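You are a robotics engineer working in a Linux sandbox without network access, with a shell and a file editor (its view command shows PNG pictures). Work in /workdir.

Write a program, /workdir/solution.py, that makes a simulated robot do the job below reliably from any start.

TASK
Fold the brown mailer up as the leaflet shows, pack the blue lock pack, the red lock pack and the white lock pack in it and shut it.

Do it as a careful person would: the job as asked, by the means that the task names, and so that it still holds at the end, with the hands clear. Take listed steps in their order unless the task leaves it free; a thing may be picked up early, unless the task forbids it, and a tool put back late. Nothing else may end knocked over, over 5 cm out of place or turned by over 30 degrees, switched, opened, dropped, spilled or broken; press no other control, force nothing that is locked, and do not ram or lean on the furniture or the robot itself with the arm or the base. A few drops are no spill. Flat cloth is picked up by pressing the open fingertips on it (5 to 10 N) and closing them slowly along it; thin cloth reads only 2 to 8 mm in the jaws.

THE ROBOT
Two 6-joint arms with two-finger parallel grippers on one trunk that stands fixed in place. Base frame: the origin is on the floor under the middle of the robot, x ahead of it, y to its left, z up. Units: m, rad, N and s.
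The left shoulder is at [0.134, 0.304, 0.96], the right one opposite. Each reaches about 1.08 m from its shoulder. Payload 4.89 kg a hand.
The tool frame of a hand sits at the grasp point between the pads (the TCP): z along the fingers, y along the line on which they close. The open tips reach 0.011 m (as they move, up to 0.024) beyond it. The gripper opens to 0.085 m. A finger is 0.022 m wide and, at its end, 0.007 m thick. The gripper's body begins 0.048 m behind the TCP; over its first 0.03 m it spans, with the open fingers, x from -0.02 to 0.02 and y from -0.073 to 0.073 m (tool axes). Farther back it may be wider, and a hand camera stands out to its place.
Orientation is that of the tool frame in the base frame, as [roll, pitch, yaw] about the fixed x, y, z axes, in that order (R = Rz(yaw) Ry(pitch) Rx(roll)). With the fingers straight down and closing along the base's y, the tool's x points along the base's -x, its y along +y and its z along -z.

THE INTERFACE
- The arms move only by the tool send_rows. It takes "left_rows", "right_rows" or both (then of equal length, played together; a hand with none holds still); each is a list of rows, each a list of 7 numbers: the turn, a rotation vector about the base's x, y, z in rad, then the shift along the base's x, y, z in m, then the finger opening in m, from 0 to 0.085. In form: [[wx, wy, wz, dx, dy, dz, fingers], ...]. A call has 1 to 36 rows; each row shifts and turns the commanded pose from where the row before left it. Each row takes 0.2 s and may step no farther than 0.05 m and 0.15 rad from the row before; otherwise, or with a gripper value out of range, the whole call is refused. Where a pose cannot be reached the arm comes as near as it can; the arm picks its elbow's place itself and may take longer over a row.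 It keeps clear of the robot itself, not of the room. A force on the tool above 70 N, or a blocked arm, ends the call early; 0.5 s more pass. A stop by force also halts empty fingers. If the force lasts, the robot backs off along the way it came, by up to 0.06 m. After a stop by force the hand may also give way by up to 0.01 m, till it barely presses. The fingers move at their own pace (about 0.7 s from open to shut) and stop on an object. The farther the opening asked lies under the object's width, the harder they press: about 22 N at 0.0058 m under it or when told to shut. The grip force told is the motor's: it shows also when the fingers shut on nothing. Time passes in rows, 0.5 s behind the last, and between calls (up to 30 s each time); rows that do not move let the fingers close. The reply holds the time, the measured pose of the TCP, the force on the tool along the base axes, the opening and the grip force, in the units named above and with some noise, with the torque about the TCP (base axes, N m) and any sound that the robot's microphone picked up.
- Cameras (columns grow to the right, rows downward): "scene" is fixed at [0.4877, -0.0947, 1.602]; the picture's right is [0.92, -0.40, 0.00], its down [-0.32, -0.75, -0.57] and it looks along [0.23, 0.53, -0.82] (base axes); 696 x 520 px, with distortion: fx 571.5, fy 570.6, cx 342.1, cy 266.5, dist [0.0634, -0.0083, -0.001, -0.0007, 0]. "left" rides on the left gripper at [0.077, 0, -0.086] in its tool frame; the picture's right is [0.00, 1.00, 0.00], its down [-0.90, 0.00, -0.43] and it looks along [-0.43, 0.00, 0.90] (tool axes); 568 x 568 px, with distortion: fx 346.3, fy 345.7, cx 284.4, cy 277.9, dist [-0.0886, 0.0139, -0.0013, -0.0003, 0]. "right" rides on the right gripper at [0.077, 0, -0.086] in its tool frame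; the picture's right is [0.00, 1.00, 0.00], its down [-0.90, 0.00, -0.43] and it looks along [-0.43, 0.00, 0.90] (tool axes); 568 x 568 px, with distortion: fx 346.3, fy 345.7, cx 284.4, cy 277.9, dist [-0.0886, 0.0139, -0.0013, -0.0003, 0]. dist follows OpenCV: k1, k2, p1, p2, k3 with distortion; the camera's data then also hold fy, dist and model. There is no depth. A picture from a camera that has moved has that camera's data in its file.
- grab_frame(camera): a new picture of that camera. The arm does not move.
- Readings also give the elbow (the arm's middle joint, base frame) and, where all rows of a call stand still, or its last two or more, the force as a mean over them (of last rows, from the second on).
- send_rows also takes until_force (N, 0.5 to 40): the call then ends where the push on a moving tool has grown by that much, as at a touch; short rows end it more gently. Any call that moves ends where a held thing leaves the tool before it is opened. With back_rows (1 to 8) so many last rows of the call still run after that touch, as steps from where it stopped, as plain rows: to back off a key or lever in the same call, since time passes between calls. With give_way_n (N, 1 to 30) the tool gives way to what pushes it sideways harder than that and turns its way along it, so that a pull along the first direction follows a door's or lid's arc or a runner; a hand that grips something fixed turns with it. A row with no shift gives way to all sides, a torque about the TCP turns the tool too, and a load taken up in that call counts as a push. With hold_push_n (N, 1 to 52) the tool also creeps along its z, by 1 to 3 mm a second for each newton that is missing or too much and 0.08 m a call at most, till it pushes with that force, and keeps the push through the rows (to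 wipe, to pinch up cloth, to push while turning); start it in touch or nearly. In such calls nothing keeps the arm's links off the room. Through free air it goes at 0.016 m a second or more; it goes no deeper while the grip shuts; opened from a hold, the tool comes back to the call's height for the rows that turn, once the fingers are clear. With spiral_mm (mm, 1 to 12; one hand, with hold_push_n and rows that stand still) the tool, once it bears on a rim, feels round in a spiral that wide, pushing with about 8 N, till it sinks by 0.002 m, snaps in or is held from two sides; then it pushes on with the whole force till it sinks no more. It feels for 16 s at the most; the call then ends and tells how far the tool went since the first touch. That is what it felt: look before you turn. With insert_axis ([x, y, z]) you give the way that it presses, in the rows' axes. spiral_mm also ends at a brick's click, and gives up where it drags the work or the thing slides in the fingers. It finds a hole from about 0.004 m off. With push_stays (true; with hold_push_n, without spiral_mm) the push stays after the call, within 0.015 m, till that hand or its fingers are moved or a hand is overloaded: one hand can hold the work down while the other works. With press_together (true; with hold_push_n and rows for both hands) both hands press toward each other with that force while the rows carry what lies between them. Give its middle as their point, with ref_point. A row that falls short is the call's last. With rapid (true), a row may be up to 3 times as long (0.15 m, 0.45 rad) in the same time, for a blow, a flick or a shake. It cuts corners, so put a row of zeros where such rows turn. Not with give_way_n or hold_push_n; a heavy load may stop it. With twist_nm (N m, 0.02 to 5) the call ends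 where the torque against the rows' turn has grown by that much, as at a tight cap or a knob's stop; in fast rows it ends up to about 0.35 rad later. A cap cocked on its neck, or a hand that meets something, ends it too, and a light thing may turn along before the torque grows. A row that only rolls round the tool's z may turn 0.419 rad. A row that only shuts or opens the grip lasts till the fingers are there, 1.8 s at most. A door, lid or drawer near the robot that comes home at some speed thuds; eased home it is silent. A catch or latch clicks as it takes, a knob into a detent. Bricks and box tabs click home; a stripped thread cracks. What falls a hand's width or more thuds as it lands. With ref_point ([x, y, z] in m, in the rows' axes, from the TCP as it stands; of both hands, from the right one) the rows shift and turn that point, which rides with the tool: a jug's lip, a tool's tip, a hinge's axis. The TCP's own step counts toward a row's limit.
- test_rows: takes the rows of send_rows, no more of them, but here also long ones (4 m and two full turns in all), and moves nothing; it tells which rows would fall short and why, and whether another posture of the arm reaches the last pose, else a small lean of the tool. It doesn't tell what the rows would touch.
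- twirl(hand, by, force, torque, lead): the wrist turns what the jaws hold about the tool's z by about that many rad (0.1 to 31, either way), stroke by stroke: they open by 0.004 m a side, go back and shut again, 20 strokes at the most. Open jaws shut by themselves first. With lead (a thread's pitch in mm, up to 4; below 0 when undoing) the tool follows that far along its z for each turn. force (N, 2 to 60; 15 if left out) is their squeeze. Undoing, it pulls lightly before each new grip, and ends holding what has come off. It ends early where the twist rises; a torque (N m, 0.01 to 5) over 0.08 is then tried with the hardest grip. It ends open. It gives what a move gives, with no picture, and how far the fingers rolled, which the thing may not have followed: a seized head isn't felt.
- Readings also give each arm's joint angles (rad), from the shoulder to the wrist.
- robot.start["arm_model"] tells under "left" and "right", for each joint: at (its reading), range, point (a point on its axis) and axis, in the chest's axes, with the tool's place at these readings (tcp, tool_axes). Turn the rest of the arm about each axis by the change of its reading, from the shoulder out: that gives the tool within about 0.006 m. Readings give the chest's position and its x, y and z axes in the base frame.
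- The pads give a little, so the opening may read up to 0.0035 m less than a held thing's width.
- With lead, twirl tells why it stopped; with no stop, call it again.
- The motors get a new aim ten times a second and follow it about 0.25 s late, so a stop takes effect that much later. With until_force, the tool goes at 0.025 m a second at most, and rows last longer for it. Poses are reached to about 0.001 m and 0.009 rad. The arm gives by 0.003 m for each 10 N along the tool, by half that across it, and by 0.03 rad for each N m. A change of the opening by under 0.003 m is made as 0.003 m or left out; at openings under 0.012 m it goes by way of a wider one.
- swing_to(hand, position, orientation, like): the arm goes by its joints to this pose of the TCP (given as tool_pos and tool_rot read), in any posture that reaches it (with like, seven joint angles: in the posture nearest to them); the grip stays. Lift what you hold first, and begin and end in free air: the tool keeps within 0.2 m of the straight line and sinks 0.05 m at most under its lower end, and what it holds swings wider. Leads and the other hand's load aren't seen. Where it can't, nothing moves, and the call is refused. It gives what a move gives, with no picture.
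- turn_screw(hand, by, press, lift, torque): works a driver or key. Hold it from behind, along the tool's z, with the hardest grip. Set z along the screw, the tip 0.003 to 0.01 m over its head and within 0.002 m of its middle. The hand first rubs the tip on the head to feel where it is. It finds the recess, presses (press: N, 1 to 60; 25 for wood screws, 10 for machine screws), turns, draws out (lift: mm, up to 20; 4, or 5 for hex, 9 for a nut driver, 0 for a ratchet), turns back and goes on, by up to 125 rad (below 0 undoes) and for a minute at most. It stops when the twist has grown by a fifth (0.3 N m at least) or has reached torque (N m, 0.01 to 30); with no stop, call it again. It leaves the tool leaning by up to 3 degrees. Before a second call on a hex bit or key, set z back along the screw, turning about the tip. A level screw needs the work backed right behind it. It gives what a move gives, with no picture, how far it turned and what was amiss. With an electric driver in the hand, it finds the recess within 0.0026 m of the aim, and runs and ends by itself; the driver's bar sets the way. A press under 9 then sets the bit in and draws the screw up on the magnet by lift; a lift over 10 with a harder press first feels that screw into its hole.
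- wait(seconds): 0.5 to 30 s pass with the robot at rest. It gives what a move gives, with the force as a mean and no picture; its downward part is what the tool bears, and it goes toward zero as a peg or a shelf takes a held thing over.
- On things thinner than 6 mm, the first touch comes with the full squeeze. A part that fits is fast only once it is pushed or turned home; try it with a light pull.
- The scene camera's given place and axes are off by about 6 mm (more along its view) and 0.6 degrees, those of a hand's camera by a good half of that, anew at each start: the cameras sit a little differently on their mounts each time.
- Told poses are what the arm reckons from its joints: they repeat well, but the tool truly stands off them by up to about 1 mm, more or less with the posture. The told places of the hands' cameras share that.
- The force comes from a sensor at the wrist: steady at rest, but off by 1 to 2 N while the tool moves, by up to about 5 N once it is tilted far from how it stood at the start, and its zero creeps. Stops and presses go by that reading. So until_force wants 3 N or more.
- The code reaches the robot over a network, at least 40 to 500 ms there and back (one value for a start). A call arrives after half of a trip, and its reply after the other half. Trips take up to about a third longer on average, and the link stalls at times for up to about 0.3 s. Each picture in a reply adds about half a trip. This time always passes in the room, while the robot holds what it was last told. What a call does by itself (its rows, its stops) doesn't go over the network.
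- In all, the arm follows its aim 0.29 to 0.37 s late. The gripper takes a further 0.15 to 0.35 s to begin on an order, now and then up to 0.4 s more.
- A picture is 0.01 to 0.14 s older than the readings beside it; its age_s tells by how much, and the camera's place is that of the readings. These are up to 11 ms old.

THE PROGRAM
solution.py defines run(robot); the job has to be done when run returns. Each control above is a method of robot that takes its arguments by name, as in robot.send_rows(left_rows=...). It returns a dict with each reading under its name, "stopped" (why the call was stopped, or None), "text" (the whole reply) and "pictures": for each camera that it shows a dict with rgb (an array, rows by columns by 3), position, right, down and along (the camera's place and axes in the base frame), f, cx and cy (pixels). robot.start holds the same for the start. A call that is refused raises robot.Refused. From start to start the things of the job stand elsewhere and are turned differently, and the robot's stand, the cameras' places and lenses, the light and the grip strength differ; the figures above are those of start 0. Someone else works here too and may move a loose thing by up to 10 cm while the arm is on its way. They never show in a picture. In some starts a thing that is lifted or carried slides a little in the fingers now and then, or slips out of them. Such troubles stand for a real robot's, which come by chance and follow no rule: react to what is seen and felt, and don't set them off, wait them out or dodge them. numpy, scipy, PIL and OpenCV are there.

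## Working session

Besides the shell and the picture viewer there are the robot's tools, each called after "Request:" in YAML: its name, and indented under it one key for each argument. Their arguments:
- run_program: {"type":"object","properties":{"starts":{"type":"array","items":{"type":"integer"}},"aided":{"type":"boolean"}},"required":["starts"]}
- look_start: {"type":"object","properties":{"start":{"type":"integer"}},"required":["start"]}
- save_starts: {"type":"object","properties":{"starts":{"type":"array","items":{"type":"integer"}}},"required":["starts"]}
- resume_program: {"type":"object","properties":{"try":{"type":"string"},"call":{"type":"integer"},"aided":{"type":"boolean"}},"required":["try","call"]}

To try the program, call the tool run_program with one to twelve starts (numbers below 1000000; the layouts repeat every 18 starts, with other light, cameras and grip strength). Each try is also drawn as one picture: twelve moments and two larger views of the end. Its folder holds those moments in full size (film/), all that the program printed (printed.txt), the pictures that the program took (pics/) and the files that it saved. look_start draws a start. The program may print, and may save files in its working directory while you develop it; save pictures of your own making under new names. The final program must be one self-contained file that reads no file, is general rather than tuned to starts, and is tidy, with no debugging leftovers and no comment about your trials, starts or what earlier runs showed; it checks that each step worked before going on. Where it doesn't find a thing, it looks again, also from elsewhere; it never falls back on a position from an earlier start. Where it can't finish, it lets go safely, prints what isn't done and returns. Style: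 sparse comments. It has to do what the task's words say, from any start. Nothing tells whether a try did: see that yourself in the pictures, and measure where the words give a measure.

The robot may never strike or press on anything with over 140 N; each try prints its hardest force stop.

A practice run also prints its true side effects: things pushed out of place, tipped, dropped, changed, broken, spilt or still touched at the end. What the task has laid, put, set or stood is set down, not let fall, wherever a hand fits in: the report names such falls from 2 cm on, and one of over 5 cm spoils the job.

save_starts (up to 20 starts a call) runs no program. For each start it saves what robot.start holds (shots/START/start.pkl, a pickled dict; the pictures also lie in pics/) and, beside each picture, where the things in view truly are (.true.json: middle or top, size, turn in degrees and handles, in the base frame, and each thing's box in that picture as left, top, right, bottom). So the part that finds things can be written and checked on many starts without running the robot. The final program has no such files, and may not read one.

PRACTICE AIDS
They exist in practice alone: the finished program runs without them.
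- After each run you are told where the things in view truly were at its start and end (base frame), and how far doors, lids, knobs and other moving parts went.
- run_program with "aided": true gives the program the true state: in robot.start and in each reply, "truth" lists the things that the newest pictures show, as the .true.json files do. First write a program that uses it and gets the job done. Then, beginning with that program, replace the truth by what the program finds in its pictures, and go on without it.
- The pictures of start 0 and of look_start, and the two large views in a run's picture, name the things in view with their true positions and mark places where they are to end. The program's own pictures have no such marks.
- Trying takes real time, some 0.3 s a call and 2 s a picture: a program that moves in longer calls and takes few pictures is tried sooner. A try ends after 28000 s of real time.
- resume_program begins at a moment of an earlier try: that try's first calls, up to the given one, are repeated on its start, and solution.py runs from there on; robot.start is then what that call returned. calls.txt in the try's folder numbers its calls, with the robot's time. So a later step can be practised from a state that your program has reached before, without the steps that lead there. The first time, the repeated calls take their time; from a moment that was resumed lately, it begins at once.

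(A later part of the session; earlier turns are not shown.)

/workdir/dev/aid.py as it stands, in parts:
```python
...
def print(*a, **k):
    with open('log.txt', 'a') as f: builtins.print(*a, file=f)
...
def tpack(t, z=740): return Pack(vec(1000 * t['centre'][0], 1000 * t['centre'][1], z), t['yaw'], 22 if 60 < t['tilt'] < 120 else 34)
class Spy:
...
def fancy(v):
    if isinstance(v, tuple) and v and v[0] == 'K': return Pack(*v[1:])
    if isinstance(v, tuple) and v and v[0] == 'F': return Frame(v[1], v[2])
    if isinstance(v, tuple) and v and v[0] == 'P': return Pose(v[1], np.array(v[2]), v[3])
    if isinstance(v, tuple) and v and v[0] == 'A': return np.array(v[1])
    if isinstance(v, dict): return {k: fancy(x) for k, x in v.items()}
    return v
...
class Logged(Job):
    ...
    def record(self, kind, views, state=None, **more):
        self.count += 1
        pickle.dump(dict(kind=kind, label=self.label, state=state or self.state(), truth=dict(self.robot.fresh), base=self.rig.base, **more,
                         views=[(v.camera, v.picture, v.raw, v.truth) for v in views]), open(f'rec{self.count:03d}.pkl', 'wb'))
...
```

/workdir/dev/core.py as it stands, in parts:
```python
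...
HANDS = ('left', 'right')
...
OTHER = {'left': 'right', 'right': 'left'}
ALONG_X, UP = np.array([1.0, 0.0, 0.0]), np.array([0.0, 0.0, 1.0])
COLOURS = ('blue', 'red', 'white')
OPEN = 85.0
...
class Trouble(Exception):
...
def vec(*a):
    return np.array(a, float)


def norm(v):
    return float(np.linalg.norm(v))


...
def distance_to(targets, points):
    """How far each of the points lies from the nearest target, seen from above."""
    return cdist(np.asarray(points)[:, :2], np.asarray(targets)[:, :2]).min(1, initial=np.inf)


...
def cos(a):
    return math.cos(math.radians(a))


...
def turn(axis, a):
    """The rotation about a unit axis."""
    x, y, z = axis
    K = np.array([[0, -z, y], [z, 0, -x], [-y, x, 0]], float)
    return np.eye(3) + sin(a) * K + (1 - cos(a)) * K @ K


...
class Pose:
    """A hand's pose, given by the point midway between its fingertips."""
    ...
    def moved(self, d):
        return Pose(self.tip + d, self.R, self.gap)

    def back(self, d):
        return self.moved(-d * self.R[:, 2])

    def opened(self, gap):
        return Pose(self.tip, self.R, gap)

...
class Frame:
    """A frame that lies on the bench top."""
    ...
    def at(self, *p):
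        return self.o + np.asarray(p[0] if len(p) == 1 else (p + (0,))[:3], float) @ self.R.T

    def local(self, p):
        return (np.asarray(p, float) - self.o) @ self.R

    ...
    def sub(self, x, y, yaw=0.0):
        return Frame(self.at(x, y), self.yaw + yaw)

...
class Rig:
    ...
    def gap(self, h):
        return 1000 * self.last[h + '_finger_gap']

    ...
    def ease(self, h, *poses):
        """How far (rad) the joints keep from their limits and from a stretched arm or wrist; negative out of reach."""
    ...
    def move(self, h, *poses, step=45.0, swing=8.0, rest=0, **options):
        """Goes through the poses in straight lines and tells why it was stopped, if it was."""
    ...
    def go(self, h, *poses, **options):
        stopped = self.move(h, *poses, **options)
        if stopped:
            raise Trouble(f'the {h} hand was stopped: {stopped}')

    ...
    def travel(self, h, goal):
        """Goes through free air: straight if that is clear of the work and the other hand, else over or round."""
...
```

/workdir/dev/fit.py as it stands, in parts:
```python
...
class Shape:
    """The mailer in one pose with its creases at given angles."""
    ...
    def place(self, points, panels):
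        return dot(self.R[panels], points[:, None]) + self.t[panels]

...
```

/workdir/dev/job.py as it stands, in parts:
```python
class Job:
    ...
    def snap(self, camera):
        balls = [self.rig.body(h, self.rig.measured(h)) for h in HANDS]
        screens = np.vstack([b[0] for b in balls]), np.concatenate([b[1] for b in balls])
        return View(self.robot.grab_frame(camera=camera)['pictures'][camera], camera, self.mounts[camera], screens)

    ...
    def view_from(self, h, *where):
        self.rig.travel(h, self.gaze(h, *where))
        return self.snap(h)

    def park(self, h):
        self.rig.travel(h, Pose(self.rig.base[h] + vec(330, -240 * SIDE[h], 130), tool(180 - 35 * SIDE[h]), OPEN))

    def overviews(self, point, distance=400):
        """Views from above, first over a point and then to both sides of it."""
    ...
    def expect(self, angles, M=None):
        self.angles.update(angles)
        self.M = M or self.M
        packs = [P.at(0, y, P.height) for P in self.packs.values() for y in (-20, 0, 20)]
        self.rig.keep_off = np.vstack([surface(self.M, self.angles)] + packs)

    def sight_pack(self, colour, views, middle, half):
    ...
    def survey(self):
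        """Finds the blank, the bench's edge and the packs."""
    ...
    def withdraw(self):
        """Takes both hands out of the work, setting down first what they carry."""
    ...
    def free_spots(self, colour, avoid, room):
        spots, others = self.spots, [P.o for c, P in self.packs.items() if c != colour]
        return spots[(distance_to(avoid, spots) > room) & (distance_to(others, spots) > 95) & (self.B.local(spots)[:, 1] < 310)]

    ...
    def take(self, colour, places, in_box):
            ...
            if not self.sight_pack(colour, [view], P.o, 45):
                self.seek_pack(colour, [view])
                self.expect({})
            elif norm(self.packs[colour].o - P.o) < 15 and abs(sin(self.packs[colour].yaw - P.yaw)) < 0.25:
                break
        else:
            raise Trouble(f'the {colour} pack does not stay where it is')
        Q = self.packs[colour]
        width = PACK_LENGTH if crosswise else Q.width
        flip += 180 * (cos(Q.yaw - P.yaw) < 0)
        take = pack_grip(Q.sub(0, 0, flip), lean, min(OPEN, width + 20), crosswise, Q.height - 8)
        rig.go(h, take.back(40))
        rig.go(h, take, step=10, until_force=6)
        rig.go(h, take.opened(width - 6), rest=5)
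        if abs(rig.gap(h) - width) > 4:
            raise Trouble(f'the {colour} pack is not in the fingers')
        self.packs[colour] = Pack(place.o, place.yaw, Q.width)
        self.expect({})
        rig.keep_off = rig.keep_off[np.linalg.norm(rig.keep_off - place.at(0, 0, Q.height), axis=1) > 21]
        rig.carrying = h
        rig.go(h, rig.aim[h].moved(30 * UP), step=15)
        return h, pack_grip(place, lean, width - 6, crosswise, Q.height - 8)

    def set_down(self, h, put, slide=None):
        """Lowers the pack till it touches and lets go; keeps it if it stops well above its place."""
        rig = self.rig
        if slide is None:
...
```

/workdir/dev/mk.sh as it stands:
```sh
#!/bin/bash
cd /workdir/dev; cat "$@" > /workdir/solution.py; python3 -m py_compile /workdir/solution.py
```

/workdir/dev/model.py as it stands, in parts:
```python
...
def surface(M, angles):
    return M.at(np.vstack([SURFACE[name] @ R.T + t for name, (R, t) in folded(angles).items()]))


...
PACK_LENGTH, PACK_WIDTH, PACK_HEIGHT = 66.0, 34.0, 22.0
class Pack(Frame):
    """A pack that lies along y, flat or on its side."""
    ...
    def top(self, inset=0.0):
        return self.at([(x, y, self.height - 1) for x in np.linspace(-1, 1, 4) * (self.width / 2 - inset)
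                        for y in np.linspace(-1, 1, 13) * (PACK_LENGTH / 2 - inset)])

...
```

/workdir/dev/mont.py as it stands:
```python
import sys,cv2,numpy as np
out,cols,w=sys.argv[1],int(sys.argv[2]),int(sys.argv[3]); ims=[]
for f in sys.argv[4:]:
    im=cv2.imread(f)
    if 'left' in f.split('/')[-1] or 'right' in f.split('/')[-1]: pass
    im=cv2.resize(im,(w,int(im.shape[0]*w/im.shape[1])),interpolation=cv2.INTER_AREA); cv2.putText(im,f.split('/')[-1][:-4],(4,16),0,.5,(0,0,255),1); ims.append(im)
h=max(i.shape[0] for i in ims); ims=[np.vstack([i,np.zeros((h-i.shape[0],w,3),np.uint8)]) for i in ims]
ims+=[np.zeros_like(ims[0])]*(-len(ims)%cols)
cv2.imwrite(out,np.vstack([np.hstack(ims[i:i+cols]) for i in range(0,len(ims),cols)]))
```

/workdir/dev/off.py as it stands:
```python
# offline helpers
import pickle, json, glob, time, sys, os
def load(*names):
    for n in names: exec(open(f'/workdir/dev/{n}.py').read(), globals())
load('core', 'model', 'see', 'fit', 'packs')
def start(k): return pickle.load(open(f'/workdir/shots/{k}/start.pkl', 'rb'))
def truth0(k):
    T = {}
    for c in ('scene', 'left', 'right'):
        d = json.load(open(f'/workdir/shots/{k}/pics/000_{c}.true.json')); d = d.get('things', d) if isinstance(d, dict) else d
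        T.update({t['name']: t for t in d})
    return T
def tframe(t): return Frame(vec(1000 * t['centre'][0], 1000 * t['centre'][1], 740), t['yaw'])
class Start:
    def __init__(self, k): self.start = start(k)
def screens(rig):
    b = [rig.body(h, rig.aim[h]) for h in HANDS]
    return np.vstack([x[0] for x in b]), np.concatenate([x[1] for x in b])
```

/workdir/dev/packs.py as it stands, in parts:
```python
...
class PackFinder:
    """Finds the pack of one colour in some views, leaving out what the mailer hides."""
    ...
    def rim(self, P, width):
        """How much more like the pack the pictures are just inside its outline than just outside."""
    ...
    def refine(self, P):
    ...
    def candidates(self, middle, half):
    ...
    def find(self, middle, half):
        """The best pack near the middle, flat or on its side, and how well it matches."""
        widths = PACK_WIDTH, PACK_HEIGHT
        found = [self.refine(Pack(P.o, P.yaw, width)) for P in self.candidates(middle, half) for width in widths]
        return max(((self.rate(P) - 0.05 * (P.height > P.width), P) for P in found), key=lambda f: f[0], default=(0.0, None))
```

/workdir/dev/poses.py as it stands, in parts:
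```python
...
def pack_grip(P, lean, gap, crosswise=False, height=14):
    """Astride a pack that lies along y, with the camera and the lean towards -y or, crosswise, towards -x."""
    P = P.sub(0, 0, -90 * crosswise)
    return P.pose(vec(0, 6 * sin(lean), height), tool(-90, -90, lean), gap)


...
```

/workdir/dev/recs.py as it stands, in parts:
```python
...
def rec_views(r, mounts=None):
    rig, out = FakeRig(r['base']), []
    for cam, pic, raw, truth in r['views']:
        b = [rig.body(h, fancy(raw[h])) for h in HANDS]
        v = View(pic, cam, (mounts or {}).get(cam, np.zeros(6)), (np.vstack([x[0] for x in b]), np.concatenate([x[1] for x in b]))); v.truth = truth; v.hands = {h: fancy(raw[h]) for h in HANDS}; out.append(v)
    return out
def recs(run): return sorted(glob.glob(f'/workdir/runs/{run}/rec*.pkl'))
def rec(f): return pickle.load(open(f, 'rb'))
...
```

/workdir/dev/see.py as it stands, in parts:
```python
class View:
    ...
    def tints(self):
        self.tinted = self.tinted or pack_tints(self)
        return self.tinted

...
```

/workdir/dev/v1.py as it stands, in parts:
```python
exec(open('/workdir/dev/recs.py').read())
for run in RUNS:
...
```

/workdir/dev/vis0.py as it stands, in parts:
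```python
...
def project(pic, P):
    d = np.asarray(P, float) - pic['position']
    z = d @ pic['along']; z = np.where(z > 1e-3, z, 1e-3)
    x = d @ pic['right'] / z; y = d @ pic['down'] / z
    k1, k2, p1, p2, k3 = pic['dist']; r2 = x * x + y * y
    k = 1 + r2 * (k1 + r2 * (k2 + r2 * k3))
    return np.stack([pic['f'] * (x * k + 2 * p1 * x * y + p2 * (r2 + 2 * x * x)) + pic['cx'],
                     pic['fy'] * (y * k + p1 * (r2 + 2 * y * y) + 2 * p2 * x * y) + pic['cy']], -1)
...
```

```bash
cd /workdir/dev && python3 - <<'E'
from sub import sub
sub('job.py', '''        width = PACK_LENGTH if crosswise else Q.width
        flip += 180 * (cos(Q.yaw - P.yaw) < 0)
        take = pack_grip(Q.sub(0, 0, flip), lean, min(OPEN, width + 20), crosswise, Q.height - 8)
        rig.go(h, take.back(40))
        rig.go(h, take, step=10, until_force=6)
        rig.go(h, take.opened(width - 6), rest=5)
        if abs(rig.gap(h) - width) > 4:
            raise Trouble(f'the {colour} pack is not in the fingers')
        self.packs[colour] = Pack(place.o, place.yaw, Q.width)
        self.expect({})
        rig.keep_off = rig.keep_off[np.linalg.norm(rig.keep_off - place.at(0, 0, Q.height), axis=1) > 21]
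        rig.carrying = h
        rig.go(h, rig.aim[h].moved(30 * UP), step=15)
        return h, pack_grip(place, lean, width - 6, crosswise, Q.height - 8)
''', '''        flip += 180 * (cos(Q.yaw - P.yaw) < 0)
        take = pack_grip(Q.sub(0, 0, flip), lean, OPEN if crosswise else 54, crosswise)
        rig.go(h, take.back(40))
        rig.go(h, take, step=10, until_force=6)
        for width in (PACK_LENGTH,) if crosswise else (PACK_WIDTH, PACK_HEIGHT):
            rig.go(h, take.opened(width - 6), rest=5)
            if abs(rig.gap(h) - width) < 4:
                break
        else:
            raise Trouble(f'the {colour} pack is not in the fingers')
        Q = self.packs[colour] = Pack(place.o, place.yaw, Q.width if crosswise else width)
        self.expect({})
        rig.keep_off = rig.keep_off[np.linalg.norm(rig.keep_off - place.at(0, 0, Q.height), axis=1) > 21]
        rig.carrying = h
        rig.go(h, rig.aim[h].moved(30 * UP), step=15)
        return h, pack_grip(place, lean, width - 6, crosswise)
''')
E
cat > e8.py <<'E'
def run(robot):
    job = Logged(Spy(robot)); job.survey(); rig = job.rig
    for c in COLOURS:
        home = job.packs[c]
        for k in range(3):
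            try:
                P = job.packs[c]
                h, put = job.take(c, [P, P.sub(0, 0, 180)], False); a = rig.aim[h]; print(c, k, 'gap', round(rig.gap(h), 1))
                opts = [Pose(vec(*home.o[:2], a.tip[2] - 8), turn(P.R[:, 1], t) @ a.R, a.gap) for t in (58, -58)]
                b = opts[0] if k and first == 0 and rig.ease(h, opts[0]) > .05 else max(opts, key=lambda p: rig.ease(h, p)); first = opts.index(b)
                rig.go(h, b, rest=2); rig.carrying = None
                rig.move(h, b.opened(46), rest=4); rig.move(h, b.opened(46).back(60), step=15); rig.move(h, rig.aim[h].moved(60 * UP))
            except Trouble as t: print('trouble', t); job.withdraw()
            try:
                job.robot.fresh = {}; v = next(job.overviews(home.o)); t = job.robot.fresh[c + ' lock pack']; T = tpack(t)
                print(c, k, 'tilt', t['tilt']); job.record('tumbled', [v], colour=c)
                if not job.sight_pack(c, [v], T.o, 60): job.packs[c] = Pack(T.o, P.yaw, T.width)
                P = job.packs[c]; job.expect({})
                for flip in (0, 180):
                    pose = pack_grip(P.sub(0, 0, flip), 12, OPEN).back(80)
                    if rig.ease(v.camera, pose) > .05: rig.travel(v.camera, pose); job.record('tumbled', [job.snap(v.camera)], colour=c)
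            except (Trouble, KeyError) as t: print('trouble', t); job.withdraw()
E
./mk.sh core.py model.py see.py fit.py packs.py poses.py job.py aid.py e8.py; echo built
```

```text
built
```

Request:
run_program:
  starts: [113,116,117]
  aided: true

```text
start 113: the program ran to its end; ended at 339 s after 159 calls; force stops 0; side effects: pressed on long table with the arm or base; picture: runs/058_start113/film.png
truly, at the start (base frame, m): brown mailer middle [0.72, 0.39, 0.741], turned -77.0 degrees; blue lock pack middle [0.803, 0.596, 0.751], turned 151.0 degrees; brown mailer inside top [0.724, 0.391, 0.743], turned -77.0 degrees; red lock pack middle [0.691, 0.117, 0.751], turned -94.0 degrees; white lock pack middle [0.862, 0.104, 0.751], turned 145.0 degrees; brown mailer left front ear middle [0.629, 0.476, 0.741], turned to -0.0 degrees (shut 90.0, open 0.0); brown mailer left inner wall middle [0.682, 0.55, 0.741], turned to 0.0 degrees (shut 90.0, open 0.0); brown mailer left wall top middle [0.688, 0.525, 0.741], turned to 0.0 degrees (shut 90.0, open 0.0); brown mailer left outer wall middle [0.694, 0.499, 0.741], turned to -0.0 degrees (shut 90.0, open 0.0); black rotor middle [0.667, -0.085, 0.749], turned -78.0 degrees; brown mailer left back ear middle [0.763, 0.507, 0.741], turned to 0.0 degrees (shut 90.0, open 0.0); brown mailer front wall middle [0.652, 0.374, 0.741], turned to 0.0 degrees (shut 90.0, open 0.0); pivot pin middle [0.729, 0.782, 0.77], turned 90.0 degrees; steel press lever middle [0.649, 0.832, 0.755], turned -172.0 degrees; red lever ball middle [0.782, 0.78, 0.773], turned 90.0 degrees; white baffle ring middle [0.677, -0.22, 0.746], turned -90.0 degrees
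truly, at the end (base frame, m): brown mailer middle [0.723, 0.39, 0.742], turned -76.0 degrees; blue lock pack middle [0.812, 0.585, 0.751], turned 139.0 degrees; brown mailer inside top [0.727, 0.39, 0.743], turned -76.0 degrees; red lock pack middle [0.689, 0.109, 0.751], turned -104.0 degrees; white lock pack middle [0.899, 0.078, 0.757], turned 25.0 degrees; brown mailer right inner wall middle [0.762, 0.229, 0.742], turned to -0.0 degrees (shut 90.0, open 0.0); round metal liner middle [0.797, -0.095, 0.748], turned -90.0 degrees; brown mailer right wall top middle [0.756, 0.255, 0.742], turned to -0.0 degrees (shut 90.0, open 0.0); brown mailer right back ear middle [0.814, 0.304, 0.742], turned to 0.0 degrees (shut 90.0, open 0.0); brown mailer right outer wall middle [0.749, 0.281, 0.742], turned to 0.0 degrees (shut 90.0, open 0.0); brown mailer right lid wing middle [0.88, 0.332, 0.742], turned to 0.0 degrees (shut 90.0, open 0.0); brown mailer right front ear middle [0.681, 0.272, 0.742], turned to -0.0 degrees (shut 90.0, open 0.0); black rotor middle [0.667, -0.085, 0.749], turned -78.0 degrees; leaflet middle [1.053, 0.346, 0.873], turned -90.0 degrees; clear drum middle [0.827, -0.24, 0.78], turned -90.0 degrees; brown mailer back wall middle [0.791, 0.406, 0.742], turned to 0.0 degrees (shut 90.0, open 0.0)
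truly, parts that move: brown mailer left front ear turns from 90 (shut) to 0 (open) degrees: -0 at the start, -0 to -0 on the way, -0 at the end; brown mailer left inner wall turns from 90 (shut) to 0 (open) degrees: 0 at the start, 0 to 0 on the way, 0 at the end; brown mailer left wall top turns from 90 (shut) to 0 (open) degrees: 0 at the start, 0 to 0 on the way, 0 at the end; brown mailer left outer wall turns from 90 (shut) to 0 (open) degrees: -0 at the start, -0 to -0 on the way, -0 at the end; brown mailer left back ear turns from 90 (shut) to 0 (open) degrees: 0 at the start, 0 to 0 on the way, 0 at the end; brown mailer front wall turns from 90 (shut) to 0 (open) degrees: 0 at the start, -0.1 to 0 on the way, -0.1 at the end; brown mailer right front ear turns from 90 (shut) to 0 (open) degrees: -0 at the start, -0 to -0 on the way, -0 at the end; brown mailer right inner wall turns from 90 (shut) to 0 (open) degrees: 0 at the start, 0 to 0 on the way, -0 at the end

start 116: the program ran to its end; ended at 333 s after 155 calls; force stops 0; side effects: none; picture: runs/058_start116/film.png
truly, at the start (base frame, m): brown mailer middle [0.698, 0.365, 0.741], turned -62.0 degrees; blue lock pack middle [0.77, 0.621, 0.751], turned -116.0 degrees; brown mailer inside top [0.702, 0.367, 0.743], turned -62.0 degrees; red lock pack middle [0.677, 0.097, 0.751], turned 90.0 degrees; white lock pack middle [0.846, 0.156, 0.751], turned -170.0 degrees; black rotor middle [0.667, 0.015, 0.749], turned -78.0 degrees; brown mailer left inner wall middle [0.62, 0.51, 0.741], turned to 0.0 degrees (shut 90.0, open 0.0); brown mailer left wall top middle [0.632, 0.487, 0.741], turned to 0.0 degrees (shut 90.0, open 0.0); white baffle ring middle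 [0.677, -0.12, 0.746], turned -90.0 degrees; brown mailer left front ear middle [0.588, 0.424, 0.741], turned to -0.0 degrees (shut 90.0, open 0.0); brown mailer left outer wall middle [0.645, 0.464, 0.741], turned to -0.0 degrees (shut 90.0, open 0.0); brown mailer left back ear middle [0.709, 0.49, 0.741], turned to 0.0 degrees (shut 90.0, open 0.0); round metal liner middle [0.797, 0.005, 0.748], turned -90.0 degrees; clear drum middle [0.827, -0.14, 0.78], turned -90.0 degrees; brown mailer left lid wing middle [0.776, 0.513, 0.741], turned to 0.0 degrees (shut 90.0, open 0.0); brown mailer front wall middle [0.637, 0.332, 0.741], turned to 0.0 degrees (shut 90.0, open 0.0)
truly, at the end (base frame, m): 
truly, parts that move: brown mailer left inner wall turns from 90 (shut) to 0 (open) degrees: 0 at the start, 0 to 0.5 on the way, 0.1 at the end; brown mailer left wall top turns from 90 (shut) to 0 (open) degrees: 0 at the start, -0.5 to 0 on the way, -0.1 at the end; brown mailer left front ear turns from 90 (shut) to 0 (open) degrees: -0 at the start, -0 to -0 on the way, 0 at the end; brown mailer left outer wall turns from 90 (shut) to 0 (open) degrees: -0 at the start, -0 to -0 on the way, 0 at the end; brown mailer left back ear turns from 90 (shut) to 0 (open) degrees: 0 at the start, 0 to 0 on the way, 0 at the end; brown mailer left lid wing turns from 90 (shut) to 0 (open) degrees: 0 at the start, 0 to 0 on the way, 0 at the end; brown mailer front wall turns from 90 (shut) to 0 (open) degrees: 0 at the start, 0 to 0 on the way, 0 at the end; brown mailer right front ear turns from 90 (shut) to 0 (open) degrees: -0 at the start, -0 to -0 on the way, 0 at the end

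start 117: the program ran to its end; ended at 364 s after 159 calls; force stops 0; side effects: none; picture: runs/058_start117/film.png
truly, at the start (base frame, m): brown mailer middle [0.676, 0.362, 0.741], turned -111.0 degrees; blue lock pack middle [0.882, 0.507, 0.751], turned -107.0 degrees; brown mailer inside top [0.68, 0.361, 0.743], turned -111.0 degrees; red lock pack middle [0.8, 0.132, 0.751], turned 79.0 degrees; white lock pack middle [0.639, 0.108, 0.751], turned -134.0 degrees; black rotor middle [0.667, -0.035, 0.749], turned -78.0 degrees; white baffle ring middle [0.677, -0.17, 0.746], turned -90.0 degrees; brown mailer left front ear middle [0.65, 0.484, 0.741], turned to -0.0 degrees (shut 90.0, open 0.0); round metal liner middle [0.797, -0.045, 0.748], turned -90.0 degrees; brown mailer right inner wall middle [0.617, 0.208, 0.741], turned to 0.0 degrees (shut 90.0, open 0.0); brown mailer front wall middle [0.611, 0.387, 0.741], turned to 0.0 degrees (shut 90.0, open 0.0); brown mailer left outer wall middle [0.717, 0.467, 0.741], turned to -0.0 degrees (shut 90.0, open 0.0); brown mailer left wall top middle [0.726, 0.492, 0.741], turned to 0.0 degrees (shut 90.0, open 0.0); brown mailer right wall top middle [0.627, 0.233, 0.741], turned to -0.0 degrees (shut 90.0, open 0.0); brown mailer left inner wall middle [0.735, 0.516, 0.741], turned to 0.0 degrees (shut 90.0, open 0.0); clear drum middle [0.827, -0.19, 0.78], turned -90.0 degrees
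truly, at the end (base frame, m): brown mailer middle [0.676, 0.362, 0.741], turned -111.0 degrees; blue lock pack middle [0.891, 0.512, 0.751], turned -145.0 degrees; red lock pack middle [0.801, 0.124, 0.751], turned 117.0 degrees; white lock pack middle [0.632, 0.097, 0.751], turned -117.0 degrees; brown mailer right inner wall middle [0.617, 0.208, 0.741], turned to 0.0 degrees (shut 90.0, open 0.0); brown mailer right wall top middle [0.627, 0.233, 0.741], turned to -0.0 degrees (shut 90.0, open 0.0); black rotor middle [0.667, -0.035, 0.749], turned -78.0 degrees; brown mailer right outer wall middle [0.636, 0.258, 0.741], turned to -0.0 degrees (shut 90.0, open 0.0); brown mailer right back ear middle [0.703, 0.24, 0.741], turned to 0.0 degrees (shut 90.0, open 0.0); brown mailer right front ear middle [0.575, 0.289, 0.741], turned to -0.0 degrees (shut 90.0, open 0.0); brown mailer right lid wing middle [0.773, 0.225, 0.741], turned to 0.0 degrees (shut 90.0, open 0.0); round metal liner middle [0.797, -0.045, 0.748], turned -90.0 degrees; brown mailer back wall middle [0.742, 0.337, 0.741], turned to -0.0 degrees (shut 90.0, open 0.0); white baffle ring middle [0.677, -0.17, 0.746], turned -90.0 degrees; brown mailer lid middle [0.806, 0.313, 0.741], turned to -0.0 degrees (shut 90.0, open 0.0); brown mailer front wall middle [0.611, 0.387, 0.741], turned to 0.0 degrees (shut 90.0, open 0.0)
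truly, parts that move: brown mailer left front ear turns from 90 (shut) to 0 (open) degrees: -0 at the start, -0 to -0 on the way, -0 at the end; brown mailer right inner wall turns from 90 (shut) to 0 (open) degrees: 0 at the start, 0 to 0 on the way, 0 at the end; brown mailer front wall turns from 90 (shut) to 0 (open) degrees: 0 at the start, 0 to 0 on the way, 0 at the end; brown mailer left outer wall turns from 90 (shut) to 0 (open) degrees: -0 at the start, -0 to -0 on the way, -0 at the end; brown mailer left wall top turns from 90 (shut) to 0 (open) degrees: 0 at the start, 0 to 0 on the way, 0 at the end; brown mailer right wall top turns from 90 (shut) to 0 (open) degrees: -0 at the start, -0 to -0 on the way, -0 at the end; brown mailer left inner wall turns from 90 (shut) to 0 (open) degrees: 0 at the start, 0 to 0 on the way, 0 at the end; brown mailer right back ear turns from 90 (shut) to 0 (open) degrees: 0 at the start, 0 to 0 on the way, 0 at the end
```

```bash
cd /workdir/dev && export OMP_NUM_THREADS=1 OPENBLAS_NUM_THREADS=1; grep -h -i "trouble\|row" ../runs/058_*/log.txt | cut -c1-120; cat > v28.py <<'E'
exec(open('/workdir/dev/recs.py').read())
ims=[]
for f in sorted(glob.glob('/workdir/runs/058_*/rec*.pkl')):
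    r=rec(f)
    if r['kind']!='tumbled': continue
    st=fancy(r['state']); V=rec_views(r,st['mounts']); c=r['colour']; v=V[0]; t=v.truth.get(c+' lock pack')
    if not t: continue
    T=tpack(t); F=PackFinder(V,c,Shape(st['M'],st['angles']),st['B']); s,P=F.find(T.o,45)
    C=list(F.candidates(T.o,45))[:1]
    d=[(w,round(norm((Q.o-T.o)[:2]),1),round(float(F.top(Q)[1]),2),round(float(F.rim(Q,9)),2),round(float(F.rim(Q,3)),2)) for P0 in C for w in (34,22) for Q in [F.refine(Pack(P0.o,P0.yaw,w))]]
    bad=P is None or P.width!=T.width or s<.5 or norm((P.o-T.o)[:2])>4
    print(f[18:26],f[-7:-4],c[0],t['tilt'],round(norm(v.eye-T.o)),round(s,2),d,'BAD'*bad) if bad or '-a' in sys.argv else None
    if bad:
        u=np.clip(v.project(T.o+10*UP).astype(int),80,488); k=v.tints(); cut=lambda a:a[u[1]-80:u[1]+80,u[0]-80:u[0]+80]
        ims.append(np.vstack([cut(v.picture['rgb'][...,::-1]),cut((255*np.dstack([k['blue'],k['white'],k['red']])).astype(np.uint8))]))
if ims: cv2.imwrite('m0.png',np.hstack(ims[:9]))
E
python3 v28.py -a | sed 's/[(),]//g'
```

```text
   [136] row 9 (left hand): the arm was blocked (forearm on
trouble the left hand was stopped: stopped in row 9 (left hand): the arm was blocked (forearm on something outside); the
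   [137] row 3 (left hand): the arm was blocked (forearm on
trouble 'white lock pack'
   [151] row 9 (left hand): the arm was blocked (forearm on
trouble the left hand was stopped: stopped in row 9 (left hand): the arm was blocked (forearm on something outside); the
   [152] row 3 (left hand): the arm was blocked (forearm on
trouble 'red lock pack'
trouble the red pack does not stay where it is
trouble 'red lock pack'
trouble 'white lock pack'
trouble 'white lock pack'
trouble 'white lock pack'
start113 004 b 0 403 0.82 [34 0.5 1.0 0.82 0.59 22 2.1 1.0 0.55 0.32] 
start113 005 b 0 205 0.76 [34 1.1 1.0 0.75 0.59 22 5.1 0.75 0.43 0.26] 
start113 006 b 0 205 0.83 [34 1.1 1.0 0.83 0.72 22 8.0 1.0 0.59 0.31] 
start113 007 b 0 402 0.82 [34 0.7 1.0 0.82 0.6 22 4.6 1.0 0.59 0.34] 
start113 008 b 0 205 0.77 [34 0.5 1.0 0.77 0.6 22 6.3 0.92 0.5 0.3] 
start113 009 b 0 205 0.85 [34 1.0 1.0 0.85 0.73 22 7.5 1.0 0.6 0.32] 
start113 010 b 0 402 0.82 [34 0.0 1.0 0.81 0.6 22 1.5 1.0 0.57 0.32] 
start113 011 b 0 205 0.77 [34 1.1 1.0 0.76 0.59 22 7.1 0.91 0.53 0.3] 
start113 012 b 0 206 0.85 [34 1.1 1.0 0.85 0.74 22 7.5 1.0 0.57 0.32] 
start113 013 r 0 403 0.86 [34 1.0 1.0 0.86 0.66 22 2.8 1.0 0.61 0.32] 
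start113 014 r 0 205 0.67 [34 1.1 0.86 0.76 0.69 22 8.9 0.81 0.44 0.43] 
start113 015 r 0 403 0.85 [34 0.5 1.0 0.85 0.65 22 1.1 1.0 0.6 0.34] 
start113 016 r 0 205 0.66 [34 1.1 0.9 0.73 0.67 22 8.3 0.89 0.46 0.45] 
start113 017 r 0 402 0.85 [34 1.5 1.0 0.85 0.66 22 3.0 1.0 0.55 0.31] 
start113 018 r 0 204 0.68 [34 1.1 0.91 0.75 0.69 22 8.1 0.89 0.46 0.45] 
start113 019 w 0 406 0.8 [34 0.5 1.0 0.8 0.55 22 2.2 1.0 0.55 0.46] 
start113 020 w 0 205 0.8 [34 0.5 1.0 0.8 0.68 22 6.5 0.7 0.42 0.33] 
start113 021 w 0 205 0.81 [34 1.6 1.0 0.81 0.76 22 10.0 1.0 0.52 0.31] 
start113 023 w 90 411 0.76 [34 3.5 0.8 0.47 0.23 22 0.7 1.0 0.81 0.62] 
start113 024 w 90 205 0.67 [34 6.2 0.71 0.44 0.25 22 1.4 1.0 0.65 0.62] BAD
start116 004 b 0 403 0.82 [34 1.6 1.0 0.82 0.59 22 3.3 1.0 0.57 0.37] 
start116 005 b 0 203 0.88 [34 0.5 1.0 0.87 0.79 22 8.4 1.0 0.59 0.33] 
start116 006 b 0 204 0.83 [34 1.2 1.0 0.83 0.72 22 9.1 1.0 0.56 0.32] 
start116 007 b 0 405 0.81 [34 0.7 1.0 0.81 0.57 22 2.2 1.0 0.57 0.35] 
start116 008 b 0 204 0.88 [34 0.5 1.0 0.88 0.79 22 8.7 1.0 0.61 0.33] 
start116 009 b 0 204 0.79 [34 0.7 1.0 0.79 0.62 22 8.7 1.0 0.49 0.24] 
start116 010 b 0 428 0.76 [34 0.2 1.0 0.76 0.52 22 6.3 1.0 0.58 0.32] 
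start116 011 b 0 204 0.73 [34 0.5 1.0 0.73 0.59 22 14.2 1.0 0.43 0.32] 
start116 012 b 0 204 0.83 [34 0.5 1.0 0.83 0.68 22 8.3 1.0 0.52 0.28] 
start116 013 r 0 403 0.88 [34 0.5 1.0 0.87 0.69 22 2.0 1.0 0.57 0.32] 
start116 014 r 0 206 0.73 [34 0.5 1.0 0.73 0.54 22 8.3 0.91 0.52 0.27] 
start116 015 r 0 204 0.61 [34 0.0 0.88 0.69 0.66 22 9.0 0.72 0.46 0.3] 
start117 004 b 0 401 0.84 [34 1.5 1.0 0.84 0.62 22 4.2 1.0 0.58 0.34] 
start117 005 b 0 203 0.5 [34 2.1 0.72 0.69 0.56 22 12.9 0.63 0.41 0.33] BAD
start117 006 b 0 205 0.86 [34 1.0 1.0 0.86 0.73 22 9.8 1.0 0.59 0.34] 
start117 007 b 0 400 0.83 [34 1.1 1.0 0.83 0.61 22 7.2 1.0 0.52 0.36] 
start117 008 b 0 203 0.72 [34 1.8 1.0 0.72 0.59 22 11.8 1.0 0.4 0.33] 
start117 009 b 0 205 0.85 [34 1.7 1.0 0.85 0.71 22 11.4 1.0 0.45 0.32] 
start117 010 b 0 402 0.82 [34 1.0 1.0 0.82 0.6 22 2.5 1.0 0.54 0.38] 
start117 011 b 0 203 0.7 [34 2.2 1.0 0.7 0.56 22 11.7 1.0 0.39 0.31] 
start117 012 b 0 205 0.84 [34 1.9 1.0 0.84 0.71 22 10.2 1.0 0.53 0.28] 
start117 013 r 0 400 0.86 [34 0.7 1.0 0.84 0.65 22 4.6 1.0 0.53 0.42] 
start117 014 r 0 204 0.58 [34 0.7 0.87 0.67 0.68 22 12.6 0.66 0.42 0.42] 
start117 015 r 0 401 0.87 [34 1.0 1.0 0.86 0.68 22 4.2 1.0 0.57 0.32] 
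start117 016 r 0 204 0.79 [34 1.7 1.0 0.79 0.65 22 7.9 0.94 0.45 0.39] 
start117 017 r 0 203 0.6 [34 0.5 0.88 0.69 0.7 22 8.9 0.62 0.47 0.29] 
start117 018 r 0 401 0.86 [34 1.0 1.0 0.85 0.69 22 3.1 1.0 0.57 0.31] 
start117 019 r 0 203 0.8 [34 1.7 1.0 0.79 0.66 22 8.9 0.99 0.5 0.29] 
start117 020 r 0 204 0.7 [34 0.0 0.97 0.72 0.68 22 9.7 0.64 0.48 0.25] 
start117 021 w 0 400 0.88 [34 0.7 1.0 0.88 0.76 22 5.6 1.0 0.52 0.48] 
start117 022 w 0 204 0.82 [34 0.7 1.0 0.82 0.74 22 12.1 1.0 0.48 0.43] 
start117 023 w 0 401 0.86 [34 0.5 1.0 0.86 0.75 22 3.5 1.0 0.53 0.28] 
start117 024 w 0 202 0.79 [34 1.6 1.0 0.79 0.67 22 11.5 0.99 0.48 0.36] 
start117 025 w 0 205 0.81 [34 0.7 1.0 0.81 0.73 22 9.4 1.0 0.51 0.3] 
start117 026 w 0 400 0.87 [34 0.7 1.0 0.87 0.75 22 5.5 1.0 0.53 0.5] 
start117 027 w 0 204 0.82 [34 1.0 1.0 0.82 0.75 22 12.4 1.0 0.48 0.45] 
```

View /workdir/dev/m0.png

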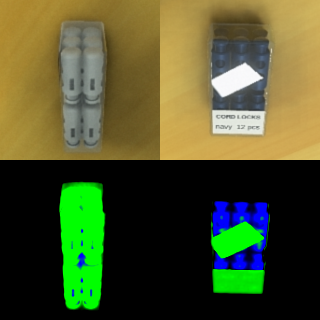

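```bash
cd /workdir/dev && cat > e8.py <<'E'
def run(robot):
    job = Logged(Spy(robot)); job.survey(); rig = job.rig
    for c in COLOURS:
        try:
            P = job.packs[c]; spots = job.free_spots(c, surface(job.M, {}), 50); spots = spots[job.B.local(spots)[:, 1] > 110]
            spot = spots[np.argmin(distance_to([P.o], spots))]; h = min(HANDS, key=lambda h: abs(norm((rig.base[h] - spot)[:2]) - 680))
            home = Frame(spot, rig.home(h, spot) + 180)
            job.set_down(*job.take(c, [home, home.sub(0, 0, 180)], False)); P = job.packs[c]; job.park(OTHER[h])
            for k in range(2):
                F = Frame(P.o, P.yaw + 180 * (cos(P.yaw - home.yaw) < 0)); lean = (45, 30)[k]
                a = pack_grip(F, lean, OPEN, True, 12); rig.travel(h, a.back(60)); rig.go(h, a, step=10); rig.go(h, a.opened(60), rest=5)
                b = pack_grip(home, -25, 60, True, 24); print(c, k, 'gap', round(rig.gap(h), 1), round(rig.ease(h, a, b), 2))
                rig.go(h, rig.aim[h].moved(25 * UP), b.moved(10 * UP), b, rest=2)
                rig.move(h, b.opened(OPEN), rest=4); rig.move(h, rig.aim[h].moved(90 * UP), step=15)
                job.robot.fresh = {}; v = job.view_from(h, home.o, 400, rig.home(h, home.o), 10); t = job.robot.fresh[c + ' lock pack']; T = tpack(t)
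                print(c, k, 'tilt', t['tilt']); job.record('tumbled', [v], colour=c)
                P = job.packs[c] = Pack(T.o, home.yaw, T.width); job.expect({})
                for flip, lean in ((0, 12), (0, 22), (180, 12), (180, 22)):
                    pose = pack_grip(P.sub(0, 0, flip), lean, OPEN).back(80)
                    if rig.ease(h, pose) > .1: rig.travel(h, pose); job.record('tumbled', [job.snap(h)], colour=c)
        except (Trouble, KeyError) as t: print('trouble', t); job.withdraw()
E
./mk.sh core.py model.py see.py fit.py packs.py poses.py job.py aid.py e8.py; echo built; tail -22 ../runs/058_start116/log.txt | cut -c1-200
```

```text
built
red 1 gap 68.0
   [102]  heard: thud
trouble 'red lock pack'
   [105] red not sighted within 45 in 1 views
   [105] red found 72 mm away
   [107] red not sighted within 45 in 1 views
   [107] red not sighted within 150 in 1 views
   [107] red not sighted within 480 in 1 views
   [111] red not sighted within 45 in 1 views
   [111] red not sighted within 150 in 1 views
   [111] red not sighted within 480 in 1 views
   [115] red not sighted within 45 in 1 views
   [115] red not sighted within 150 in 1 views
   [115] red not sighted within 480 in 1 views
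trouble the red pack does not stay where it is
trouble 'red lock pack'
white 0 gap 34.0
trouble 'white lock pack'
white 1 gap 34.0
trouble 'white lock pack'
white 2 gap 34.0
trouble 'white lock pack'
```

Request:
run_program:
  starts: [113,117,122]
  aided: true

```text
start 113: the program ran to its end; ended at 234 s after 96 calls; force stops 0; side effects: none; picture: runs/059_start113/film.png
truly, at the start (base frame, m): brown mailer middle [0.72, 0.39, 0.741], turned -77.0 degrees; blue lock pack middle [0.803, 0.596, 0.751], turned 151.0 degrees; brown mailer inside top [0.724, 0.391, 0.743], turned -77.0 degrees; red lock pack middle [0.691, 0.117, 0.751], turned -94.0 degrees; white lock pack middle [0.862, 0.104, 0.751], turned 145.0 degrees; brown mailer left front ear middle [0.629, 0.476, 0.741], turned to -0.0 degrees (shut 90.0, open 0.0); brown mailer left inner wall middle [0.682, 0.55, 0.741], turned to 0.0 degrees (shut 90.0, open 0.0); brown mailer left wall top middle [0.688, 0.525, 0.741], turned to 0.0 degrees (shut 90.0, open 0.0); brown mailer left outer wall middle [0.694, 0.499, 0.741], turned to -0.0 degrees (shut 90.0, open 0.0); black rotor middle [0.667, -0.085, 0.749], turned -78.0 degrees; brown mailer left back ear middle [0.763, 0.507, 0.741], turned to 0.0 degrees (shut 90.0, open 0.0); brown mailer front wall middle [0.652, 0.374, 0.741], turned to 0.0 degrees (shut 90.0, open 0.0); pivot pin middle [0.729, 0.782, 0.77], turned 90.0 degrees; steel press lever middle [0.649, 0.832, 0.755], turned -172.0 degrees; red lever ball middle [0.782, 0.78, 0.773], turned 90.0 degrees; white baffle ring middle [0.677, -0.22, 0.746], turned -90.0 degrees
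truly, at the end (base frame, m): 
truly, parts that move: brown mailer left front ear turns from 90 (shut) to 0 (open) degrees: -0 at the start, -0 to -0 on the way, -0 at the end; brown mailer left inner wall turns from 90 (shut) to 0 (open) degrees: 0 at the start, 0 to 0 on the way, 0 at the end; brown mailer left wall top turns from 90 (shut) to 0 (open) degrees: 0 at the start, 0 to 0 on the way, 0 at the end; brown mailer left outer wall turns from 90 (shut) to 0 (open) degrees: -0 at the start, -0 to -0 on the way, -0 at the end; brown mailer left back ear turns from 90 (shut) to 0 (open) degrees: 0 at the start, 0 to 0 on the way, 0 at the end; brown mailer front wall turns from 90 (shut) to 0 (open) degrees: 0 at the start, 0 to 0 on the way, 0 at the end; brown mailer right front ear turns from 90 (shut) to 0 (open) degrees: -0 at the start, -0 to -0 on the way, -0 at the end; brown mailer right inner wall turns from 90 (shut) to 0 (open) degrees: 0 at the start, 0 to 0 on the way, 0 at the end

start 117: the program ran to its end; ended at 341 s after 144 calls; force stops 0; side effects: none; picture: runs/059_start117/film.png
truly, at the start (base frame, m): brown mailer middle [0.676, 0.362, 0.741], turned -111.0 degrees; blue lock pack middle [0.882, 0.507, 0.751], turned -107.0 degrees; brown mailer inside top [0.68, 0.361, 0.743], turned -111.0 degrees; red lock pack middle [0.8, 0.132, 0.751], turned 79.0 degrees; white lock pack middle [0.639, 0.108, 0.751], turned -134.0 degrees; black rotor middle [0.667, -0.035, 0.749], turned -78.0 degrees; white baffle ring middle [0.677, -0.17, 0.746], turned -90.0 degrees; brown mailer left front ear middle [0.65, 0.484, 0.741], turned to -0.0 degrees (shut 90.0, open 0.0); round metal liner middle [0.797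, -0.045, 0.748], turned -90.0 degrees; brown mailer right inner wall middle [0.617, 0.208, 0.741], turned to 0.0 degrees (shut 90.0, open 0.0); brown mailer front wall middle [0.611, 0.387, 0.741], turned to 0.0 degrees (shut 90.0, open 0.0); brown mailer left outer wall middle [0.717, 0.467, 0.741], turned to -0.0 degrees (shut 90.0, open 0.0); brown mailer left wall top middle [0.726, 0.492, 0.741], turned to 0.0 degrees (shut 90.0, open 0.0); brown mailer right wall top middle [0.627, 0.233, 0.741], turned to -0.0 degrees (shut 90.0, open 0.0); brown mailer left inner wall middle [0.735, 0.516, 0.741], turned to 0.0 degrees (shut 90.0, open 0.0); clear drum middle [0.827, -0.19, 0.78], turned -90.0 degrees
truly, at the end (base frame, m): brown mailer middle [0.676, 0.362, 0.741], turned -111.0 degrees; blue lock pack middle [0.836, 0.562, 0.751], turned -165.0 degrees; brown mailer inside top [0.68, 0.361, 0.743], turned -111.0 degrees; red lock pack middle [0.815, 0.047, 0.751], turned -4.0 degrees; white lock pack middle [0.704, 0.155, 0.751], turned 156.0 degrees; brown mailer right back ear middle [0.703, 0.24, 0.741], turned to 0.0 degrees (shut 90.0, open 0.0); brown mailer right lid wing middle [0.773, 0.225, 0.741], turned to 0.0 degrees (shut 90.0, open 0.0); brown mailer right inner wall middle [0.617, 0.208, 0.741], turned to 0.0 degrees (shut 90.0, open 0.0); brown mailer right wall top middle [0.627, 0.233, 0.741], turned to -0.0 degrees (shut 90.0, open 0.0); brown mailer right outer wall middle [0.636, 0.258, 0.741], turned to -0.0 degrees (shut 90.0, open 0.0); brown mailer back wall middle [0.742, 0.337, 0.741], turned to -0.0 degrees (shut 90.0, open 0.0); brown mailer lid middle [0.806, 0.313, 0.741], turned to -0.0 degrees (shut 90.0, open 0.0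); brown mailer right front ear middle [0.575, 0.289, 0.741], turned to -0.0 degrees (shut 90.0, open 0.0); brown mailer tuck flap middle [0.866, 0.289, 0.741], turned to -0.0 degrees (shut 90.0, open 0.0); black rotor middle [0.667, -0.035, 0.749], turned -78.0 degrees; brown mailer front wall middle [0.611, 0.387, 0.741], turned to 0.0 degrees (shut 90.0, open 0.0)
truly, parts that move: brown mailer left front ear turns from 90 (shut) to 0 (open) degrees: -0 at the start, -0 to -0 on the way, -0 at the end; brown mailer right inner wall turns from 90 (shut) to 0 (open) degrees: 0 at the start, 0 to 0 on the way, 0 at the end; brown mailer front wall turns from 90 (shut) to 0 (open) degrees: 0 at the start, 0 to 0 on the way, 0 at the end; brown mailer left outer wall turns from 90 (shut) to 0 (open) degrees: -0 at the start, -0 to -0 on the way, -0 at the end; brown mailer left wall top turns from 90 (shut) to 0 (open) degrees: 0 at the start, 0 to 0 on the way, 0 at the end; brown mailer right wall top turns from 90 (shut) to 0 (open) degrees: -0 at the start, -0 to -0 on the way, -0 at the end; brown mailer left inner wall turns from 90 (shut) to 0 (open) degrees: 0 at the start, 0 to 0 on the way, 0 at the end; brown mailer right back ear turns from 90 (shut) to 0 (open) degrees: 0 at the start, 0 to 0 on the way, 0 at the end

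start 122: the program ran to its end; ended at 185 s after 78 calls; force stops 0; side effects: none; picture: runs/059_start122/film.png
truly, at the start (base frame, m): brown mailer middle [0.789, -0.205, 0.741], turned -125.0 degrees; blue lock pack middle [1.005, -0.103, 0.751], turned 36.0 degrees; brown mailer inside top [0.792, -0.207, 0.743], turned -125.0 degrees; red lock pack middle [0.552, -0.335, 0.751], turned -66.0 degrees; white lock pack middle [0.692, -0.455, 0.751], turned 51.0 degrees; black rotor middle [0.447, -0.496, 0.749], turned -123.0 degrees; round metal liner middle [0.532, -0.595, 0.748], turned -135.0 degrees; white baffle ring middle [0.359, -0.599, 0.746], turned -135.0 degrees; clear drum middle [0.45, -0.719, 0.78], turned -135.0 degrees; brown mailer right inner wall middle [0.695, -0.34, 0.741], turned to 0.0 degrees (shut 90.0, open 0.0); brown mailer right wall top middle [0.71, -0.319, 0.741], turned to 0.0 degrees (shut 90.0, open 0.0); brown mailer left front ear middle [0.792, -0.08, 0.741], turned to -0.0 degrees (shut 90.0, open 0.0); brown mailer front wall middle [0.732, -0.165, 0.741], turned to 0.0 degrees (shut 90.0, open 0.0); brown mailer right outer wall middle [0.725, -0.297, 0.741], turned to -0.0 degrees (shut 90.0, open 0.0); brown mailer right front ear middle [0.673, -0.251, 0.741], turned to -0.0 degrees (shut 90.0, open 0.0); brown mailer right back ear middle [0.785, -0.33, 0.741], turned to 0.0 degrees (shut 90.0, open 0.0)
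truly, at the end (base frame, m): brown mailer middle [0.789, -0.205, 0.741], turned -125.0 degrees; blue lock pack middle [1.005, -0.103, 0.751], turned 36.0 degrees; brown mailer inside top [0.792, -0.207, 0.743], turned -125.0 degrees; red lock pack middle [0.559, -0.348, 0.751], turned -49.0 degrees; white lock pack middle [0.761, -0.417, 0.751], turned -9.0 degrees; brown mailer right back ear middle [0.785, -0.33, 0.741], turned to 0.0 degrees (shut 90.0, open 0.0); brown mailer right inner wall middle [0.695, -0.34, 0.741], turned to 0.0 degrees (shut 90.0, open 0.0); brown mailer right wall top middle [0.71, -0.319, 0.741], turned to 0.0 degrees (shut 90.0, open 0.0); brown mailer right lid wing middle [0.85, -0.361, 0.741], turned to 0.0 degrees (shut 90.0, open 0.0); brown mailer right outer wall middle [0.725, -0.297, 0.741], turned to -0.0 degrees (shut 90.0, open 0.0); brown mailer right front ear middle [0.673, -0.251, 0.741], turned to -0.0 degrees (shut 90.0, open 0.0); brown mailer back wall middle [0.846, -0.245, 0.741], turned to -0.0 degrees (shut 90.0, open 0.0); brown mailer lid middle [0.903, -0.284, 0.741], turned to -0.0 degrees (shut 90.0, open 0.0); brown mailer tuck flap middle [0.956, -0.321, 0.741], turned to -0.0 degrees (shut 90.0, open 0.0); brown mailer front wall middle [0.732, -0.165, 0.741], turned to 0.0 degrees (shut 90.0, open 0.0); leaflet middle [1.015, -0.464, 0.873], turned -135.0 degrees
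truly, parts that move: brown mailer right inner wall turns from 90 (shut) to 0 (open) degrees: 0 at the start, 0 to 0 on the way, 0 at the end; brown mailer right wall top turns from 90 (shut) to 0 (open) degrees: 0 at the start, 0 to 0 on the way, 0 at the end; brown mailer left front ear turns from 90 (shut) to 0 (open) degrees: -0 at the start, -0 to -0 on the way, -0 at the end; brown mailer front wall turns from 90 (shut) to 0 (open) degrees: 0 at the start, 0 to 0 on the way, 0 at the end; brown mailer right outer wall turns from 90 (shut) to 0 (open) degrees: -0 at the start, -0 to -0 on the way, -0 at the end; brown mailer right front ear turns from 90 (shut) to 0 (open) degrees: -0 at the start, -0 to -0 on the way, -0 at the end; brown mailer right back ear turns from 90 (shut) to 0 (open) degrees: 0 at the start, 0 to 0 on the way, 0 at the end; brown mailer left outer wall turns from 90 (shut) to 0 (open) degrees: -0 at the start, -0 to -0 on the way, -0 at the end
```

```bash
cd /workdir/dev && cut -c1-150 ../runs/059_start113/log.txt; grep -h "tilt\|trouble" ../runs/059_start11[7]/log.txt ../runs/059_start122/log.txt | cut -c1-100 | tr '\n' ';'; python3 mont.py m0.png 4 300 $(ls ../runs/059_start113/pics/*.png | tail -4) $(ls ../runs/058_start116/pics/*.png | tail -4)
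```

```text
calibrate 9 0.95 740.7 [0.6 0.3]
edge 575.1 -89.91 [-389, -389, -349, -349, -349] 0 -1 -1
   [35] row 6 (left hand): touch; the commanded pose now l
blue 0 gap 65.9 0.73
blue 0 tilt 90
blue 1 gap 67.6 0.73
trouble 'blue lock pack'
   [69] row 6 (left hand): touch; the commanded pose now l
red 0 gap 65.9 0.49
trouble 'red lock pack'
   [87] row 6 (left hand): touch; the commanded pose now l
white 0 gap 65.9 -1.0
   [93]  left hand out of reach, approached as far as the arm can: row 10 (row 10: joint 3 at its end (1 is at the shoulder); short by 0.001 m and 0.0
trouble the left hand was stopped: out of reach
   [96]  left hand out of reach, approached as far as the arm can: row 2 (row 2: joint 3 at its end (1 is at the shoulder); short by 0.009 m and 0.0 r
blue 0 tilt 90;blue 1 tilt 180;red 0 tilt 90;trouble the left hand was stopped: out of reach;white 0 tilt 90;white 1 tilt 180;trouble the blue pack is out of reach;trouble the right hand was stopped on its way: stopped in row 4 (right hand): the held thing left th;white 0 tilt 90;white 1 tilt 180;
```

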